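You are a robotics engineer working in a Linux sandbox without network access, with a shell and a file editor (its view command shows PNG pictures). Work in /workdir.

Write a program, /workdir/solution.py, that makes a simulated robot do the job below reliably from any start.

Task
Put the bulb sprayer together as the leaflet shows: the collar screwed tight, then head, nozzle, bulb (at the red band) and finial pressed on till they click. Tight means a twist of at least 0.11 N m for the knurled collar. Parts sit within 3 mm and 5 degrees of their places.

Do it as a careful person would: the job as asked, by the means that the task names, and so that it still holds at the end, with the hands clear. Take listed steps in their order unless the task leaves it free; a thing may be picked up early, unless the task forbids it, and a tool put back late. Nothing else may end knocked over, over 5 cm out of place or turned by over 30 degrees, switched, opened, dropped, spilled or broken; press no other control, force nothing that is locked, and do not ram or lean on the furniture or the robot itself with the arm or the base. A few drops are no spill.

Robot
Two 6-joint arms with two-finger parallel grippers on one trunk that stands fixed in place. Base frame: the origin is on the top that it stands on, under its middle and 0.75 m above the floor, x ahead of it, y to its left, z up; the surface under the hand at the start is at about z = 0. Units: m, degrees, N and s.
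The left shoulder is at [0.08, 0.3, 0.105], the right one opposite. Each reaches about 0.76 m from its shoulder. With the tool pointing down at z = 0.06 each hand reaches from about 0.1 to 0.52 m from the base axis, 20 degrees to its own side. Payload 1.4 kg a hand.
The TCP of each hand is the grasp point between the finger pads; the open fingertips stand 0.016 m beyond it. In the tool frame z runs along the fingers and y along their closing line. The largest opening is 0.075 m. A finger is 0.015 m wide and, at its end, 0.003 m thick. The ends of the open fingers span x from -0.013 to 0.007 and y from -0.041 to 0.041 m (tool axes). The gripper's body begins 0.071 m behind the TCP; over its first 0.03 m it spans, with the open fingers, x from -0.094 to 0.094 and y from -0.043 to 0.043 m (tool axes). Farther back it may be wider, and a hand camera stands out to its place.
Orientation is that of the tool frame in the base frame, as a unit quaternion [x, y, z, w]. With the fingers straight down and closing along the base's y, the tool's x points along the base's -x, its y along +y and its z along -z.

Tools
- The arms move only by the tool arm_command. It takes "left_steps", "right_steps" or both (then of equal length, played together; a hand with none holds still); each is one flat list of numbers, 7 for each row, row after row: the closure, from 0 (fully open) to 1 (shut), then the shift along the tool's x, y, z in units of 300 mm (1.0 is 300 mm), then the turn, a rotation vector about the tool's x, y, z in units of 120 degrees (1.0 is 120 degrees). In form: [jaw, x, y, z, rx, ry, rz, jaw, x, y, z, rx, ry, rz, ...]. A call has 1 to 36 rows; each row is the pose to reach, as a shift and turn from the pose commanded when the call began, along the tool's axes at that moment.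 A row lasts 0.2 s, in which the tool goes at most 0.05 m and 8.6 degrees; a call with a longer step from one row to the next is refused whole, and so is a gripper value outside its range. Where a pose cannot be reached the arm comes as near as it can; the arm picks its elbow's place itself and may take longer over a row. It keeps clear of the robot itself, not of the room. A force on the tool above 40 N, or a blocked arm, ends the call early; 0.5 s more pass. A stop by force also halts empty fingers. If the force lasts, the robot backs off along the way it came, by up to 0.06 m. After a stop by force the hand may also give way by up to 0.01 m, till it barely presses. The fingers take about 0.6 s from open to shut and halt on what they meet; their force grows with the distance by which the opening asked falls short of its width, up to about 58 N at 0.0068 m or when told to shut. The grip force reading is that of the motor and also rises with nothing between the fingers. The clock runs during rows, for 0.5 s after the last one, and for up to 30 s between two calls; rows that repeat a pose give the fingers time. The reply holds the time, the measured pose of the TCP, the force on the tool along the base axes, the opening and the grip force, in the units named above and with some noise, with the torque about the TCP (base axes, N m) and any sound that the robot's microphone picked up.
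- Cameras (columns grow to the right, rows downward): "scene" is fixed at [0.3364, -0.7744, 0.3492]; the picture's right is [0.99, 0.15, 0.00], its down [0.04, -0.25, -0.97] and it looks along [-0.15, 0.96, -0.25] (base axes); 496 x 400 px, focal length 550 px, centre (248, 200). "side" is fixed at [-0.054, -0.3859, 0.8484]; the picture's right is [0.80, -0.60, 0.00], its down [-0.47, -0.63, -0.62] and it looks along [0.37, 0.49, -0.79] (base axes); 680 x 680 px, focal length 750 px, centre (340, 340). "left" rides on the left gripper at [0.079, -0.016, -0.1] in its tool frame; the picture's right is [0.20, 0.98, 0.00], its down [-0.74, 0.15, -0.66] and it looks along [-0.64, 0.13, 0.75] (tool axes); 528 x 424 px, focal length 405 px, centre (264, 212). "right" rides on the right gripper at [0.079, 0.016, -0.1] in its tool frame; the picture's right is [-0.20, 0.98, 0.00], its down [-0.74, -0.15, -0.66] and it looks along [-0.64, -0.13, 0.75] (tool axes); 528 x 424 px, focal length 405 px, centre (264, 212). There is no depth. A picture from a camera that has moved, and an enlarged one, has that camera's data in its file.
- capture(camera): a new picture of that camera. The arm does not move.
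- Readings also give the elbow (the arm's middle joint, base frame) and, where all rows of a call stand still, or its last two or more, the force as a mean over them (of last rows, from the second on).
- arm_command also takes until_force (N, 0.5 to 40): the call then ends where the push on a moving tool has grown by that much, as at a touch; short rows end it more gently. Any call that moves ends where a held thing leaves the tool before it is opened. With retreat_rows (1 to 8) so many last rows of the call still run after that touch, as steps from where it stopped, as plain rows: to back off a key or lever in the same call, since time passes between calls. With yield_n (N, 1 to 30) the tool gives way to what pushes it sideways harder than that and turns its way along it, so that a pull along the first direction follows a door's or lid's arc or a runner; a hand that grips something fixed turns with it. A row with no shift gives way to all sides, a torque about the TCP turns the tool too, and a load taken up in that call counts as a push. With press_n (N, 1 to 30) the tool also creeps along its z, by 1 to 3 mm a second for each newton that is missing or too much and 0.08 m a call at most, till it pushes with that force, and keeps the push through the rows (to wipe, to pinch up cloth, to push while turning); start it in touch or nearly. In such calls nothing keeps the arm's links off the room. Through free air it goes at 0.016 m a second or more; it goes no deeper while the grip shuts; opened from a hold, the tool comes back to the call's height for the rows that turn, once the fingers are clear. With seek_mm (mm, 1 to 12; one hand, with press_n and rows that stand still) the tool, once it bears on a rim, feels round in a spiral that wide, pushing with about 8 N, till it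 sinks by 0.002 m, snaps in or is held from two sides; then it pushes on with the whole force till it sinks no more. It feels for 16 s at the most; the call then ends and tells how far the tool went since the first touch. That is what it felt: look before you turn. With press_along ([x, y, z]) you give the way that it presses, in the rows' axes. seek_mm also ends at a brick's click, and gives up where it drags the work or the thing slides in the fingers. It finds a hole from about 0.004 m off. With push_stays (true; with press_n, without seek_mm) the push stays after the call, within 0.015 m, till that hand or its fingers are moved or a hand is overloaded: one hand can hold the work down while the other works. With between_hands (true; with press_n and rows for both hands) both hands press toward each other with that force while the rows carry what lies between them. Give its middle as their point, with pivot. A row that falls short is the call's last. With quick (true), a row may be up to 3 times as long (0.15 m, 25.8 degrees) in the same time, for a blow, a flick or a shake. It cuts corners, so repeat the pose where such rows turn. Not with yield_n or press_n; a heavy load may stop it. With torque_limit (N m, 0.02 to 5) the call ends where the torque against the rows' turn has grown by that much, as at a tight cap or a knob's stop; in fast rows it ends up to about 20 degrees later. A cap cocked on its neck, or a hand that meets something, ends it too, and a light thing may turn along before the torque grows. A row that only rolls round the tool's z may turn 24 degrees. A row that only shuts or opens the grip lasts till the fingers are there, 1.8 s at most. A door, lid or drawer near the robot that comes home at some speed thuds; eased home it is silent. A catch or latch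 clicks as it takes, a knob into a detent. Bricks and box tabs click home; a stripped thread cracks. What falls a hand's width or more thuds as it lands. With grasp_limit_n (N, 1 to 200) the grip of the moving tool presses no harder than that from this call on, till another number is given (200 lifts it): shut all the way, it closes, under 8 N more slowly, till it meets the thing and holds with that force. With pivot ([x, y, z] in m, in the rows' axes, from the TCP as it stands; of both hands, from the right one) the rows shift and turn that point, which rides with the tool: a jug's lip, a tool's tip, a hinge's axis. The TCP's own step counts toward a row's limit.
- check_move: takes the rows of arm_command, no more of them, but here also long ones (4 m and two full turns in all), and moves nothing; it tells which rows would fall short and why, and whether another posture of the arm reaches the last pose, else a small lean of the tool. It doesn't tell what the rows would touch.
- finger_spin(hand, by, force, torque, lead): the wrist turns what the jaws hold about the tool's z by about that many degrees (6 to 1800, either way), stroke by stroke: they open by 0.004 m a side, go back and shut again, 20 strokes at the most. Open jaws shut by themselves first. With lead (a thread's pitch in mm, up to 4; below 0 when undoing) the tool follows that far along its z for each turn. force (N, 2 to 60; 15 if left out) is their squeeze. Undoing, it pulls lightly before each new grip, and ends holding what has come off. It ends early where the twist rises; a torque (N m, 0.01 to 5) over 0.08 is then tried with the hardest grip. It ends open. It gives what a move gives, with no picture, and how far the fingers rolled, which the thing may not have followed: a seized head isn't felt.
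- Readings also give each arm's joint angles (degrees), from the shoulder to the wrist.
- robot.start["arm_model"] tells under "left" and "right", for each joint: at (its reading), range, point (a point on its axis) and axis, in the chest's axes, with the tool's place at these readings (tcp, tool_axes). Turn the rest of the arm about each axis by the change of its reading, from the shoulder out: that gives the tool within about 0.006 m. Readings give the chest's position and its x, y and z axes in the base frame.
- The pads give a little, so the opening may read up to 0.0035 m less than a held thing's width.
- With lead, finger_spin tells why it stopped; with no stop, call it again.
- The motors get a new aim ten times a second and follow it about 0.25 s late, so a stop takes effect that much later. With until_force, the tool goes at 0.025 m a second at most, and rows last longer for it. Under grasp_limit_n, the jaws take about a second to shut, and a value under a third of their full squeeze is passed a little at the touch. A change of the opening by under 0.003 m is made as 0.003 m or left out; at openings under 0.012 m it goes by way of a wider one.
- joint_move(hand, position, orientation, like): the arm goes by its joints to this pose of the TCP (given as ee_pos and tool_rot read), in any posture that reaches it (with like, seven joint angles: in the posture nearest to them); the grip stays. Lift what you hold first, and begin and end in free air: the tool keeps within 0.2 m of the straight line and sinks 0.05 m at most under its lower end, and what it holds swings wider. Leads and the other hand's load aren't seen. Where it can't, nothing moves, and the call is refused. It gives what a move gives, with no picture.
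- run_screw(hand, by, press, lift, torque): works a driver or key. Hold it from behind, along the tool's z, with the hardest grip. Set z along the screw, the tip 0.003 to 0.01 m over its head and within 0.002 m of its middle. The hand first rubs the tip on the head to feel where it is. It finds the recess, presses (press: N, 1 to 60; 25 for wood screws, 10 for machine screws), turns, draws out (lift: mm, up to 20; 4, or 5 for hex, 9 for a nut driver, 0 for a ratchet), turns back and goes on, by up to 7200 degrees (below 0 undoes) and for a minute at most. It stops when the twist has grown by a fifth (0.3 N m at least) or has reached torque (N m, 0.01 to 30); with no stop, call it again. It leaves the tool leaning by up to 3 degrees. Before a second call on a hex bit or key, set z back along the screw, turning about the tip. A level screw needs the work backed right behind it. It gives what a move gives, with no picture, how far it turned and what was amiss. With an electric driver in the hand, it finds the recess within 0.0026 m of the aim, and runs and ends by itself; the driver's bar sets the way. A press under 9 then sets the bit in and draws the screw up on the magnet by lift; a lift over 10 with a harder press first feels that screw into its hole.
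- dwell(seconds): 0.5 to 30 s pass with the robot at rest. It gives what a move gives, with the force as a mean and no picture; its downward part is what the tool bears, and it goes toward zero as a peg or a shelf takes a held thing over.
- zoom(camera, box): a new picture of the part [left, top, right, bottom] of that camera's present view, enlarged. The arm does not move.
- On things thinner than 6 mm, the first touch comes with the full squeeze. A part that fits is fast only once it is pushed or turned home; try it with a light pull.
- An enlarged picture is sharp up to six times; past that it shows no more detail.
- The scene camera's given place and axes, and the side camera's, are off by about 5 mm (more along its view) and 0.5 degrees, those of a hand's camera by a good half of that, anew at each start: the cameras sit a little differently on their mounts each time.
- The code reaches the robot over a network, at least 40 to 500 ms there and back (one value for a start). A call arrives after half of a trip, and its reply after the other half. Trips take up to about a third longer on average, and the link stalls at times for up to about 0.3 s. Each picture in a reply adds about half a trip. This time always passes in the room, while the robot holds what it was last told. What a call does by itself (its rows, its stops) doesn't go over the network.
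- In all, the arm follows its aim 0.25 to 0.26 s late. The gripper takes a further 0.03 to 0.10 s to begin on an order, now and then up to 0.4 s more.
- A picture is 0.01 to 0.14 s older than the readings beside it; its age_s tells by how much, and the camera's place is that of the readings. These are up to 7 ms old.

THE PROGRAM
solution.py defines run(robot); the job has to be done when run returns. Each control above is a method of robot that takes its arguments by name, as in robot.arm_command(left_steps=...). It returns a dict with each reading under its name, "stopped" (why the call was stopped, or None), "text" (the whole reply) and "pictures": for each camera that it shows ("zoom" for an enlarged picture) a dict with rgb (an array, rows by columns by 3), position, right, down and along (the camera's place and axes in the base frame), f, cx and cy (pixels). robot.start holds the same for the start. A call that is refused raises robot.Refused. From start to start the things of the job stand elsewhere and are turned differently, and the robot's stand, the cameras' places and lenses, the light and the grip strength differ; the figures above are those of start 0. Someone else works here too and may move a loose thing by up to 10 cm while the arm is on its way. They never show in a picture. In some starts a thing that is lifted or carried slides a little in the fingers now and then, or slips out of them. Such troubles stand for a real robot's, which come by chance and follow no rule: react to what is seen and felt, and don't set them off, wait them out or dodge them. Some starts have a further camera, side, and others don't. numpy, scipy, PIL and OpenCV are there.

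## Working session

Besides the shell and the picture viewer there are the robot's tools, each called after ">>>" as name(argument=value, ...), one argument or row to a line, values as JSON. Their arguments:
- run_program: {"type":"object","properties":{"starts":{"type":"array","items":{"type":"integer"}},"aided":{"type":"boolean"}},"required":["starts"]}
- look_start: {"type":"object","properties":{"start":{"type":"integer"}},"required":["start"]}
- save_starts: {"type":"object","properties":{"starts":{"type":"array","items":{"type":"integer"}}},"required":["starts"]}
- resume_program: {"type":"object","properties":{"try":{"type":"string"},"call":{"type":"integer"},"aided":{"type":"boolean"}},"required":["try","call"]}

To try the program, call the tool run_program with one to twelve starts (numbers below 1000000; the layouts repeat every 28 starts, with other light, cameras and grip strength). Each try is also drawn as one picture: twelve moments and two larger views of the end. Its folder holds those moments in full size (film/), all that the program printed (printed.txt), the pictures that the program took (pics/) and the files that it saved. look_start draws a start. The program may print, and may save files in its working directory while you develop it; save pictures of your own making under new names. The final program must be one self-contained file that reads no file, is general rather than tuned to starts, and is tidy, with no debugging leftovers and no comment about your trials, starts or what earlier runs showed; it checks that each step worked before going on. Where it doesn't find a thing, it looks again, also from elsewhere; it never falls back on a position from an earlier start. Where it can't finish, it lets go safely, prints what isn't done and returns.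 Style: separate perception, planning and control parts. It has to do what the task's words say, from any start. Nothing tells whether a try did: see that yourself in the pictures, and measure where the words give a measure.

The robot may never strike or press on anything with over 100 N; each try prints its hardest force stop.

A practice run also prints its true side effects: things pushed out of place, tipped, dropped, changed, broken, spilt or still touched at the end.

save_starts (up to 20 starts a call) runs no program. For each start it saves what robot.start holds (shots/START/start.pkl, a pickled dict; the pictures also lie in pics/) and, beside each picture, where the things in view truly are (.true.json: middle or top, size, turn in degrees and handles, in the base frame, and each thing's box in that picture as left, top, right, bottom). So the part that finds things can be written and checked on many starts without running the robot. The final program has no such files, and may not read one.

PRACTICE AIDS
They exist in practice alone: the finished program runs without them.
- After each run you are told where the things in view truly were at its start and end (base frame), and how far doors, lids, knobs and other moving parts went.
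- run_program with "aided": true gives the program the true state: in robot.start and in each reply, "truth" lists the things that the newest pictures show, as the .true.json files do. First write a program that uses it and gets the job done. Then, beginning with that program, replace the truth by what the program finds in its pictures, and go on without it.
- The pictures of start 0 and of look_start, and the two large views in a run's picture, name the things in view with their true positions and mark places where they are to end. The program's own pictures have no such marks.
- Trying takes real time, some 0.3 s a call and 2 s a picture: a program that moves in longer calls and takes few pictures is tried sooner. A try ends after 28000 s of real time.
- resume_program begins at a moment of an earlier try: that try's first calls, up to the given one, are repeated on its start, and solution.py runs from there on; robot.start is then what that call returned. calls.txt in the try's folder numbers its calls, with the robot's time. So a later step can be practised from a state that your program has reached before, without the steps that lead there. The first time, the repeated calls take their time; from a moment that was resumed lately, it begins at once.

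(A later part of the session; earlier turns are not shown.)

>>> run_program(
  starts=[228,229,230,231,232,233,234,235,236,237,238,239],
)

```text
start 228: the program ran to its end; ended at 780 s after 424 calls; force stops 0; side effects: none; picture: runs/045_start228/film.png
truly, at the start (base frame, m): cut glass flacon middle [0.366, 0.026, 0.048], turned -152.0 degrees; fluted neck ring middle [0.267, 0.254, 0.014], turned 124.0 degrees; dip tube middle [0.358, 0.27, 0.052], turned -90.0 degrees; knurled collar middle [0.368, 0.18, 0.017], turned -90.0 degrees; spray head middle [0.179, -0.078, 0.011], turned 160.0 degrees; spray nozzle middle [0.268, -0.161, 0.023], turned 166.0 degrees; netted bulb middle [0.378, -0.134, 0.029], turned 92.0 degrees; sprayer leaflet middle [0.558, 0.119, 0.133], turned -86.0 degrees; sprayer kit board middle [0.313, 0.05, 0.036], turned -90.0 degrees
truly, at the end (base frame, m): cut glass flacon middle [0.244, 0.015, 0.048], turned 72.0 degrees; fluted neck ring middle [0.244, 0.015, 0.07], turned 22.0 degrees; dip tube middle [0.243, 0.015, 0.067], turned 96.0 degrees; knurled collar middle [0.244, 0.015, 0.084], turned -16.0 degrees; spray head middle [0.244, 0.015, 0.111], turned -163.0 degrees; spray nozzle middle [0.271, 0.023, 0.115], turned -73.0 degrees; netted bulb middle [0.194, -0.001, 0.115], turned 107.0 degrees; enamel finial middle [0.244, 0.015, 0.137], turned 169.0 degrees; sprayer leaflet middle [0.558, 0.119, 0.133], turned -86.0 degrees; sprayer kit board middle [0.313, 0.05, 0.036], turned -90.0 degrees
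The sprayer is together.

start 229: the program ran to its end; ended at 795 s after 444 calls; force stops 0; side effects: none; picture: runs/045_start229/film.png
truly, at the start (base frame, m): cut glass flacon middle [0.233, 0.082, 0.048], turned 39.0 degrees; fluted neck ring middle [0.19, 0.205, 0.014], turned 71.0 degrees; dip tube middle [0.304, 0.271, 0.052], turned -89.0 degrees; knurled collar middle [0.374, 0.199, 0.017], turned -10.0 degrees; spray head middle [0.236, -0.112, 0.017], turned -93.0 degrees; spray nozzle middle [0.219, -0.161, 0.023], turned 167.0 degrees; netted bulb middle [0.329, -0.133, 0.029], turned 92.0 degrees; enamel finial middle [0.169, 0.257, 0.017], turned 7.0 degrees; sprayer leaflet middle [0.544, 0.075, 0.133], turned -80.0 degrees; sprayer kit board middle [0.262, 0.05, 0.036], turned -89.0 degrees
truly, at the end (base frame, m): cut glass flacon middle [0.252, 0.012, 0.048], turned -112.0 degrees; fluted neck ring middle [0.252, 0.012, 0.07], turned 176.0 degrees; dip tube middle [0.252, 0.012, 0.067], turned 117.0 degrees; knurled collar middle [0.252, 0.012, 0.084], turned 140.0 degrees; spray head middle [0.252, 0.012, 0.111], turned -164.0 degrees; spray nozzle middle [0.279, 0.02, 0.115], turned -74.0 degrees; netted bulb middle [0.201, -0.002, 0.115], turned 106.0 degrees; enamel finial middle [0.252, 0.012, 0.137], turned -72.0 degrees; sprayer leaflet middle [0.544, 0.075, 0.133], turned -80.0 degrees; sprayer kit board middle [0.262, 0.05, 0.036], turned -89.0 degrees
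Mishap: the ring is not where it was.
Mishap: the flacon is not where it was.
The sprayer is together.

start 230: the program ran to its end; ended at 762 s after 445 calls; force stops 0; side effects: none; picture: runs/045_start230/film.png
truly, at the start (base frame, m): cut glass flacon middle [0.325, 0.104, 0.048], turned -78.0 degrees; fluted neck ring middle [0.238, -0.05, 0.014], turned 133.0 degrees; dip tube middle [0.358, 0.27, 0.052], turned -90.0 degrees; knurled collar middle [0.411, 0.217, 0.017], turned 132.0 degrees; spray head middle [0.183, -0.051, 0.011], turned 93.0 degrees; spray nozzle middle [0.268, -0.161, 0.023], turned 166.0 degrees; netted bulb middle [0.378, -0.134, 0.029], turned 92.0 degrees; enamel finial middle [0.172, 0.294, 0.008], turned 54.0 degrees; sprayer leaflet middle [0.572, 0.131, 0.133], turned -92.0 degrees; sprayer kit board middle [0.313, 0.05, 0.036], turned -90.0 degrees; fan kit board middle [0.266, 0.084, -0.18], turned -90.0 degrees
truly, at the end (base frame, m): cut glass flacon middle [0.259, 0.02, 0.048], turned 154.0 degrees; fluted neck ring middle [0.259, 0.02, 0.07], turned 22.0 degrees; dip tube middle [0.259, 0.02, 0.067], turned 129.0 degrees; knurled collar middle [0.259, 0.02, 0.084], turned 99.0 degrees; spray head middle [0.259, 0.02, 0.111], turned -164.0 degrees; spray nozzle middle [0.286, 0.028, 0.115], turned -74.0 degrees; netted bulb middle [0.208, 0.006, 0.115], turned 106.0 degrees; enamel finial middle [0.259, 0.02, 0.137], turned 87.0 degrees; sprayer leaflet middle [0.572, 0.131, 0.133], turned -92.0 degrees; sprayer kit board middle [0.313, 0.05, 0.036], turned -90.0 degrees
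Mishap: the tube does not go on.
The sprayer is together.

start 231: the program ran to its end; ended at 604 s after 370 calls; force stops 0; side effects: none; picture: runs/045_start231/film.png
truly, at the start (base frame, m): cut glass flacon middle [0.351, -0.074, 0.048], turned 159.0 degrees; fluted neck ring middle [0.205, 0.132, 0.014], turned 61.0 degrees; dip tube middle [0.362, 0.202, 0.052], turned -89.0 degrees; knurled collar middle [0.37, 0.142, 0.017], turned 41.0 degrees; spray head middle [0.246, -0.152, 0.017], turned -134.0 degrees; spray nozzle middle [0.277, -0.23, 0.023], turned 167.0 degrees; netted bulb middle [0.387, -0.202, 0.029], turned 93.0 degrees; enamel finial middle [0.258, 0.227, 0.017], turned -29.0 degrees; sprayer leaflet middle [0.575, -0.055, 0.133], turned -97.0 degrees; sprayer kit board middle [0.32, -0.019, 0.036], turned -89.0 degrees
truly, at the end (base frame, m): cut glass flacon middle [0.234, 0.02, 0.048], turned 160.0 degrees; fluted neck ring middle [0.234, 0.02, 0.07], turned 8.0 degrees; dip tube middle [0.235, 0.02, 0.067], turned -115.0 degrees; knurled collar middle [0.234, 0.02, 0.084], turned -82.0 degrees; spray head middle [0.234, 0.02, 0.111], turned 178.0 degrees; spray nozzle middle [0.262, 0.019, 0.115], turned -92.0 degrees; netted bulb middle [0.181, 0.022, 0.115], turned 88.0 degrees; enamel finial middle [0.234, 0.02, 0.137], turned -73.0 degrees; sprayer kit board middle [0.32, -0.019, 0.036], turned -89.0 degrees; sprayer leaflet middle [0.575, -0.055, 0.133], turned -97.0 degrees
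The sprayer is together.

start 232: the program ran to its end; ended at 787 s after 442 calls; force stops 0; side effects: none; picture: runs/045_start232/film.png
truly, at the start (base frame, m): cut glass flacon middle [0.243, 0.005, 0.048], turned 179.0 degrees; fluted neck ring middle [0.269, 0.11, 0.014], turned -111.0 degrees; dip tube middle [0.31, 0.205, 0.052], turned -90.0 degrees; knurled collar middle [0.376, 0.13, 0.017], turned -177.0 degrees; spray head middle [0.283, -0.147, 0.017], turned 115.0 degrees; spray nozzle middle [0.223, -0.227, 0.023], turned 167.0 degrees; netted bulb middle [0.333, -0.199, 0.029], turned 92.0 degrees; enamel finial middle [0.175, 0.215, 0.017], turned 80.0 degrees; sprayer leaflet middle [0.536, -0.016, 0.133], turned -91.0 degrees; sprayer kit board middle [0.266, -0.016, 0.036], turned -90.0 degrees
truly, at the end (base frame, m): cut glass flacon middle [0.25, 0.004, 0.048], turned 179.0 degrees; fluted neck ring middle [0.251, 0.003, 0.07], turned -51.0 degrees; dip tube middle [0.25, 0.003, 0.067], turned -103.0 degrees; knurled collar middle [0.25, 0.004, 0.084], turned 128.0 degrees; spray head middle [0.25, 0.004, 0.111], turned 174.0 degrees; spray nozzle middle [0.278, 0.001, 0.115], turned -96.0 degrees; netted bulb middle [0.198, 0.009, 0.115], turned 84.0 degrees; enamel finial middle [0.25, 0.004, 0.137], turned 125.0 degrees; sprayer kit board middle [0.266, -0.016, 0.036], turned -90.0 degrees; sprayer leaflet middle [0.536, -0.016, 0.133], turned -91.0 degrees
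Mishap: the ring is not where it was.
The sprayer is together.

start 233: the program ran to its end; ended at 754 s after 387 calls; force stops 0; side effects: none; picture: runs/045_start233/film.png
truly, at the start (base frame, m): cut glass flacon middle [0.258, -0.027, 0.048], turned -38.0 degrees; fluted neck ring middle [0.313, 0.264, 0.014], turned -101.0 degrees; dip tube middle [0.308, 0.22, 0.052], turned -90.0 degrees; knurled collar middle [0.34, 0.147, 0.017], turned -18.0 degrees; spray head middle [0.2, -0.138, 0.017], turned -112.0 degrees; spray nozzle middle [0.218, -0.211, 0.023], turned 167.0 degrees; netted bulb middle [0.328, -0.184, 0.029], turned 92.0 degrees; enamel finial middle [0.261, 0.182, 0.017], turned -80.0 degrees; sprayer leaflet middle [0.533, 0.013, 0.133], turned -87.0 degrees; sprayer kit board middle [0.263, 0.0, 0.036], turned -90.0 degrees
truly, at the end (base frame, m): cut glass flacon middle [0.241, 0.02, 0.048], turned -35.0 degrees; fluted neck ring middle [0.241, 0.02, 0.07], turned 38.0 degrees; dip tube middle [0.241, 0.02, 0.067], turned -110.0 degrees; knurled collar middle [0.241, 0.02, 0.084], turned -32.0 degrees; spray head middle [0.241, 0.02, 0.111], turned -177.0 degrees; spray nozzle middle [0.269, 0.021, 0.115], turned -88.0 degrees; netted bulb middle [0.188, 0.017, 0.115], turned 93.0 degrees; enamel finial middle [0.241, 0.02, 0.137], turned 130.0 degrees; sprayer leaflet middle [0.533, 0.013, 0.133], turned -87.0 degrees; sprayer kit board middle [0.263, 0.0, 0.036], turned -90.0 degrees
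The sprayer is together.

start 234: the program ran to its end; ended at 665 s after 395 calls; force stops 0; side effects: none; picture: runs/045_start234/film.png
truly, at the start (base frame, m): cut glass flacon middle [0.295, 0.034, 0.048], turned -151.0 degrees; fluted neck ring middle [0.141, -0.14, 0.011], turned -66.0 degrees; dip tube middle [0.308, 0.22, 0.052], turned -90.0 degrees; knurled collar middle [0.344, 0.129, 0.017], turned 46.0 degrees; spray head middle [0.298, -0.1, 0.017], turned 169.0 degrees; spray nozzle middle [0.218, -0.211, 0.023], turned 166.0 degrees; netted bulb middle [0.328, -0.184, 0.029], turned 92.0 degrees; enamel finial middle [0.195, 0.218, 0.017], turned 62.0 degrees; sprayer leaflet middle [0.544, -0.051, 0.133], turned -80.0 degrees; sprayer kit board middle [0.263, 0.0, 0.036], turned -90.0 degrees
truly, at the end (base frame, m): cut glass flacon middle [0.239, 0.018, 0.048], turned 80.0 degrees; fluted neck ring middle [0.238, 0.019, 0.07], turned 45.0 degrees; dip tube middle [0.238, 0.018, 0.067], turned 113.0 degrees; knurled collar middle [0.239, 0.018, 0.084], turned -101.0 degrees; spray head middle [0.239, 0.018, 0.111], turned -163.0 degrees; spray nozzle middle [0.266, 0.027, 0.115], turned -73.0 degrees; netted bulb middle [0.188, 0.003, 0.115], turned 107.0 degrees; enamel finial middle [0.239, 0.018, 0.137], turned -70.0 degrees; sprayer leaflet middle [0.544, -0.051, 0.133], turned -80.0 degrees; sprayer kit board middle [0.263, 0.0, 0.036], turned -90.0 degrees
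The sprayer is together.

start 235: the program ran to its end; ended at 630 s after 382 calls; force stops 0; side effects: none; picture: runs/045_start235/film.png
truly, at the start (base frame, m): cut glass flacon middle [0.229, 0.076, 0.048], turned -111.0 degrees; fluted neck ring middle [0.266, 0.311, 0.014], turned 53.0 degrees; dip tube middle [0.293, 0.253, 0.052], turned -88.0 degrees; knurled collar middle [0.338, 0.172, 0.017], turned -103.0 degrees; spray head middle [0.138, -0.142, 0.013], turned -80.0 degrees; spray nozzle middle [0.219, -0.181, 0.023], turned 169.0 degrees; netted bulb middle [0.328, -0.149, 0.029], turned 94.0 degrees; enamel finial middle [0.236, 0.235, 0.017], turned 109.0 degrees; sprayer leaflet middle [0.519, 0.0, 0.133], turned -96.0 degrees; sprayer kit board middle [0.256, 0.032, 0.036], turned -88.0 degrees
truly, at the end (base frame, m): cut glass flacon middle [0.241, 0.027, 0.048], turned -105.0 degrees; fluted neck ring middle [0.24, 0.027, 0.07], turned -29.0 degrees; dip tube middle [0.241, 0.026, 0.067], turned -122.0 degrees; knurled collar middle [0.241, 0.027, 0.084], turned -14.0 degrees; spray head middle [0.241, 0.027, 0.111], turned -149.0 degrees; spray nozzle middle [0.265, 0.041, 0.115], turned -58.0 degrees; netted bulb middle [0.196, -0.001, 0.115], turned 121.0 degrees; enamel finial middle [0.241, 0.027, 0.137], turned -33.0 degrees; sprayer kit board middle [0.256, 0.032, 0.036], turned -88.0 degrees; sprayer leaflet middle [0.519, 0.0, 0.133], turned -96.0 degrees
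The sprayer is together.

start 236: the program ran to its end; ended at 641 s after 356 calls; force stops 0; side effects: none; picture: runs/045_start236/film.png
truly, at the start (base frame, m): cut glass flacon middle [0.209, 0.093, 0.048], turned 51.0 degrees; fluted neck ring middle [0.217, -0.102, 0.014], turned 107.0 degrees; dip tube middle [0.31, 0.227, 0.052], turned -90.0 degrees; knurled collar middle [0.321, 0.137, 0.017], turned -90.0 degrees; spray head middle [0.158, -0.11, 0.017], turned 128.0 degrees; spray nozzle middle [0.223, -0.204, 0.023], turned 167.0 degrees; netted bulb middle [0.333, -0.176, 0.029], turned 92.0 degrees; enamel finial middle [0.262, 0.166, 0.017], turned 162.0 degrees; sprayer leaflet middle [0.509, 0.038, 0.133], turned -88.0 degrees; sprayer kit board middle [0.267, 0.007, 0.036], turned -90.0 degrees
truly, at the end (base frame, m): cut glass flacon middle [0.238, 0.017, 0.048], turned 56.0 degrees; fluted neck ring middle [0.239, 0.016, 0.07], turned 56.0 degrees; dip tube middle [0.238, 0.017, 0.067], turned -119.0 degrees; knurled collar middle [0.238, 0.017, 0.084], turned -159.0 degrees; spray head middle [0.238, 0.017, 0.111], turned -149.0 degrees; spray nozzle middle [0.262, 0.032, 0.115], turned -59.0 degrees; netted bulb middle [0.193, -0.01, 0.115], turned 121.0 degrees; enamel finial middle [0.238, 0.017, 0.137], turned -41.0 degrees; sprayer leaflet middle [0.509, 0.038, 0.133], turned -88.0 degrees; sprayer kit board middle [0.267, 0.007, 0.036], turned -90.0 degrees
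The sprayer is together.

start 237: the program ran to its end; ended at 679 s after 398 calls; force stops 0; side effects: none; picture: runs/045_start237/film.png
truly, at the start (base frame, m): cut glass flacon middle [0.31, -0.021, 0.048], turned -70.0 degrees; fluted neck ring middle [0.174, 0.209, 0.014], turned -117.0 degrees; dip tube middle [0.308, 0.22, 0.052], turned -90.0 degrees; knurled collar middle [0.344, 0.162, 0.017], turned 51.0 degrees; spray head middle [0.128, -0.151, 0.008], turned 126.0 degrees; spray nozzle middle [0.218, -0.211, 0.023], turned 166.0 degrees; netted bulb middle [0.328, -0.184, 0.029], turned 92.0 degrees; enamel finial middle [0.177, 0.271, 0.017], turned 89.0 degrees; sprayer leaflet middle [0.534, -0.044, 0.133], turned -93.0 degrees; green fan stick middle [0.351, -0.263, -0.17], turned -90.0 degrees; red fan stick middle [0.286, -0.263, -0.17], turned -90.0 degrees; fan guard stick middle [0.221, -0.263, -0.17], turned -90.0 degrees; sprayer kit board middle [0.263, 0.0, 0.036], turned -90.0 degrees; blue fan stick middle [0.156, -0.263, -0.17], turned -90.0 degrees; yellow fan stick middle [0.091, -0.263, -0.17], turned -90.0 degrees
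truly, at the end (base frame, m): cut glass flacon middle [0.243, 0.018, 0.048], turned -67.0 degrees; fluted neck ring middle [0.243, 0.017, 0.07], turned 58.0 degrees; dip tube middle [0.244, 0.018, 0.067], turned -114.0 degrees; knurled collar middle [0.243, 0.018, 0.084], turned 38.0 degrees; spray head middle [0.243, 0.018, 0.111], turned 177.0 degrees; spray nozzle middle [0.271, 0.017, 0.115], turned -93.0 degrees; netted bulb middle [0.191, 0.021, 0.115], turned 87.0 degrees; enamel finial middle [0.243, 0.018, 0.137], turned -124.0 degrees; sprayer leaflet middle [0.534, -0.044, 0.133], turned -93.0 degrees; sprayer kit board middle [0.263, 0.0, 0.036], turned -90.0 degrees; green fan stick middle [0.351, -0.263, -0.17], turned -90.0 degrees; red fan stick middle [0.286, -0.263, -0.17], turned -90.0 degrees; fan guard stick middle [0.221, -0.263, -0.17], turned -90.0 degrees
Mishap: the finial is not where it was.
The sprayer is together.

start 238: the program ran to its end; ended at 688 s after 402 calls; force stops 0; side effects: none; picture: runs/045_start238/film.png
truly, at the start (base frame, m): cut glass flacon middle [0.196, 0.022, 0.048], turned 13.0 degrees; fluted neck ring middle [0.254, 0.103, 0.014], turned -36.0 degrees; dip tube middle [0.308, 0.22, 0.052], turned -90.0 degrees; knurled collar middle [0.362, 0.151, 0.017], turned 37.0 degrees; spray head middle [0.278, -0.113, 0.017], turned 54.0 degrees; spray nozzle middle [0.218, -0.211, 0.023], turned 167.0 degrees; netted bulb middle [0.328, -0.184, 0.029], turned 92.0 degrees; enamel finial middle [0.229, 0.26, 0.017], turned 166.0 degrees; sprayer leaflet middle [0.512, 0.035, 0.133], turned -94.0 degrees; sprayer kit board middle [0.263, 0.0, 0.036], turned -90.0 degrees
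truly, at the end (base frame, m): cut glass flacon middle [0.229, 0.007, 0.048], turned 17.0 degrees; fluted neck ring middle [0.229, 0.006, 0.07], turned -67.0 degrees; dip tube middle [0.229, 0.006, 0.067], turned -93.0 degrees; knurled collar middle [0.229, 0.007, 0.084], turned -169.0 degrees; spray head middle [0.229, 0.007, 0.111], turned -151.0 degrees; spray nozzle middle [0.254, 0.02, 0.115], turned -61.0 degrees; netted bulb middle [0.182, -0.019, 0.115], turned 119.0 degrees; enamel finial middle [0.229, 0.007, 0.137], turned -73.0 degrees; sprayer leaflet middle [0.512, 0.035, 0.133], turned -94.0 degrees; sprayer kit board middle [0.263, 0.0, 0.036], turned -90.0 degrees
The sprayer is together.

start 239: the program ran to its end; ended at 701 s after 417 calls; force stops 0; side effects: none; picture: runs/045_start239/film.png
truly, at the start (base frame, m): cut glass flacon middle [0.321, 0.113, 0.048], turned 116.0 degrees; fluted neck ring middle [0.21, 0.205, 0.014], turned 19.0 degrees; dip tube middle [0.34, 0.283, 0.052], turned -87.0 degrees; knurled collar middle [0.405, 0.216, 0.017], turned 41.0 degrees; spray head middle [0.174, -0.05, 0.008], turned 161.0 degrees; spray nozzle middle [0.275, -0.153, 0.023], turned 169.0 degrees; netted bulb middle [0.383, -0.119, 0.029], turned 95.0 degrees; enamel finial middle [0.317, 0.312, 0.017], turned -73.0 degrees; sprayer kit board middle [0.308, 0.061, 0.036], turned -87.0 degrees; sprayer leaflet middle [0.587, 0.051, 0.133], turned -86.0 degrees
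truly, at the end (base frame, m): cut glass flacon middle [0.244, 0.022, 0.048], turned -3.0 degrees; fluted neck ring middle [0.244, 0.022, 0.07], turned 115.0 degrees; dip tube middle [0.244, 0.022, 0.067], turned 137.0 degrees; knurled collar middle [0.244, 0.022, 0.084], turned 174.0 degrees; spray head middle [0.244, 0.022, 0.111], turned -162.0 degrees; spray nozzle middle [0.271, 0.031, 0.115], turned -72.0 degrees; netted bulb middle [0.194, 0.006, 0.115], turned 108.0 degrees; enamel finial middle [0.244, 0.022, 0.137], turned -68.0 degrees; sprayer kit board middle [0.308, 0.061, 0.036], turned -87.0 degrees; sprayer leaflet middle [0.587, 0.051, 0.133], turned -86.0 degrees
Mishap: the ring is not where it was.
The sprayer is together.
```

```bash
cd /workdir && cmp solution.py runs/045_start239/solution.py && echo same && grep -nE "#.*(start [0-9]|trial|run [0-9]|debug|TODO)" solution.py; python3 -c "
import cv2,numpy as np,glob
I=[]
for s in range(228,240):
    im=cv2.imread(sorted(glob.glob(f'runs/045_start{s}/film/*.png'))[-1]); c=cv2.resize(im,(400,int(400*im.shape[0]/im.shape[1]))); c=cv2.copyMakeBorder(c,0,max(0,400-c.shape[0]),0,0,0)[:400]; cv2.putText(c,str(s),(3,22),0,0.8,(0,255,0),2); I.append(c)
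cv2.imwrite('tmp/a.png',np.vstack([np.hstack(I[k:k+4]) for k in (0,4,8)]))"
```

```text
same
```

View /workdir/tmp/a.png

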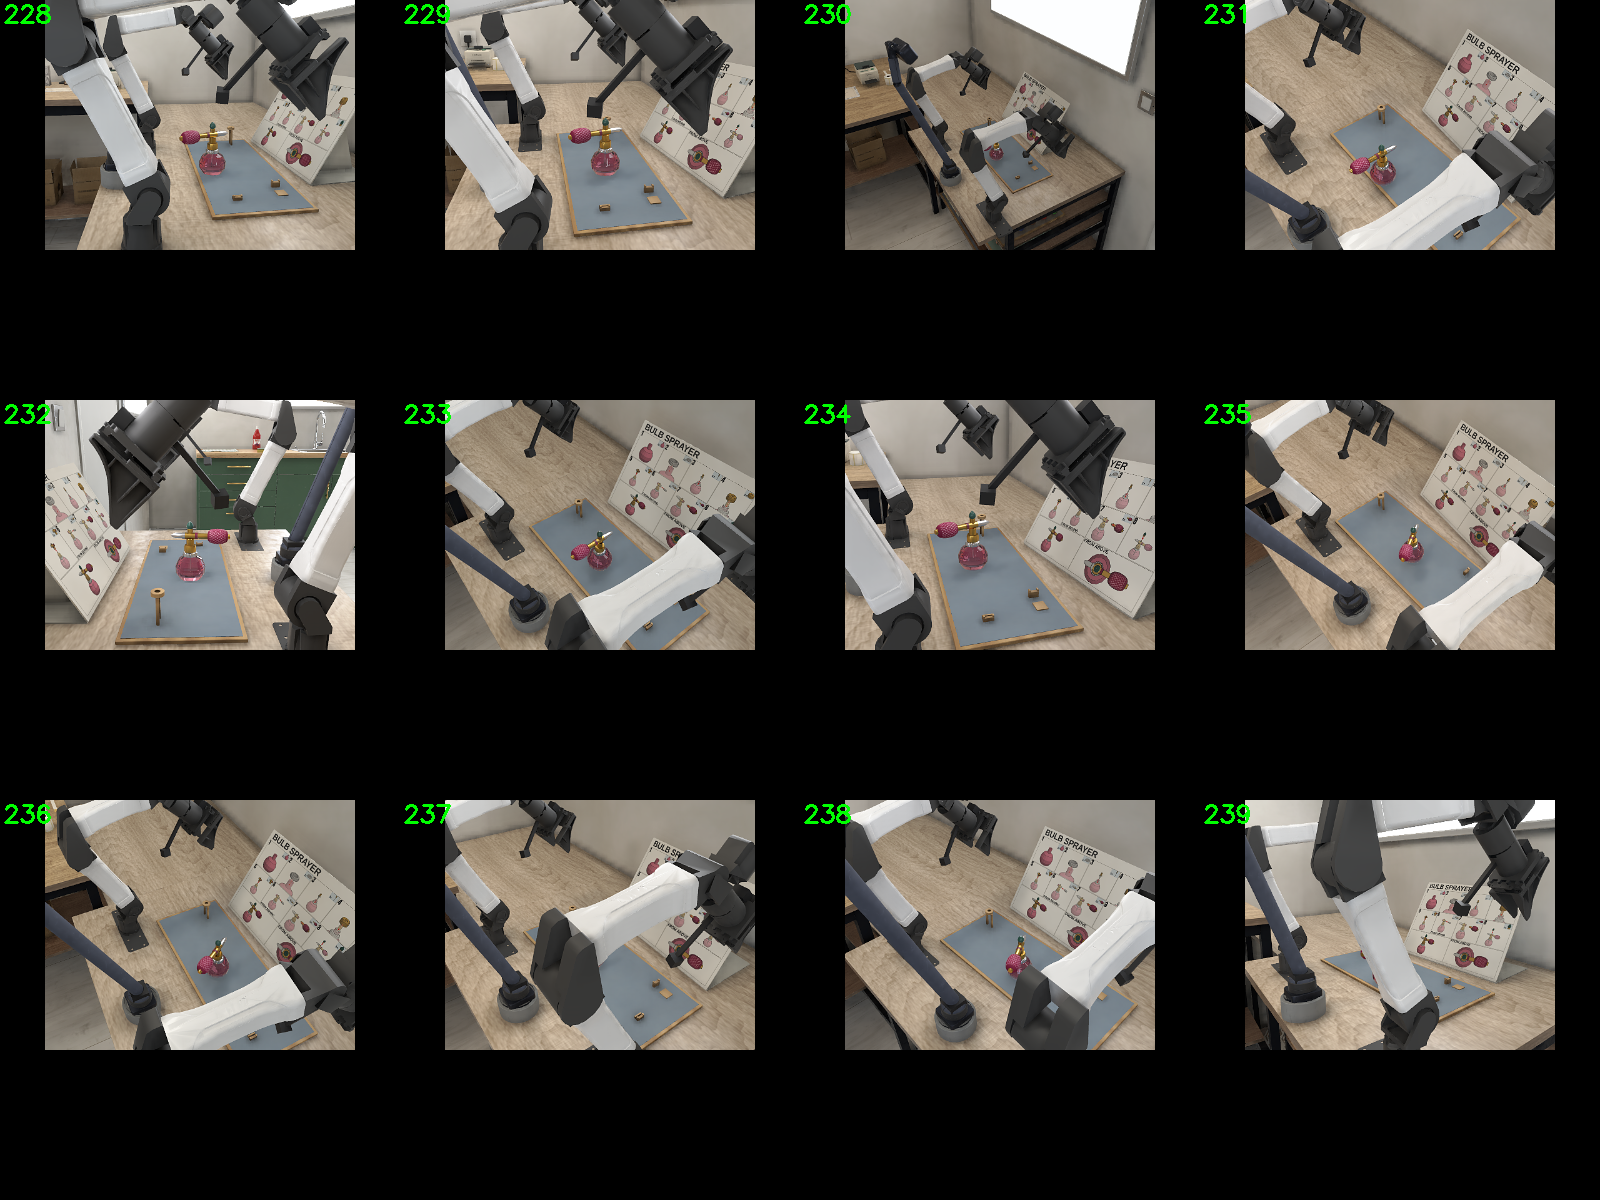

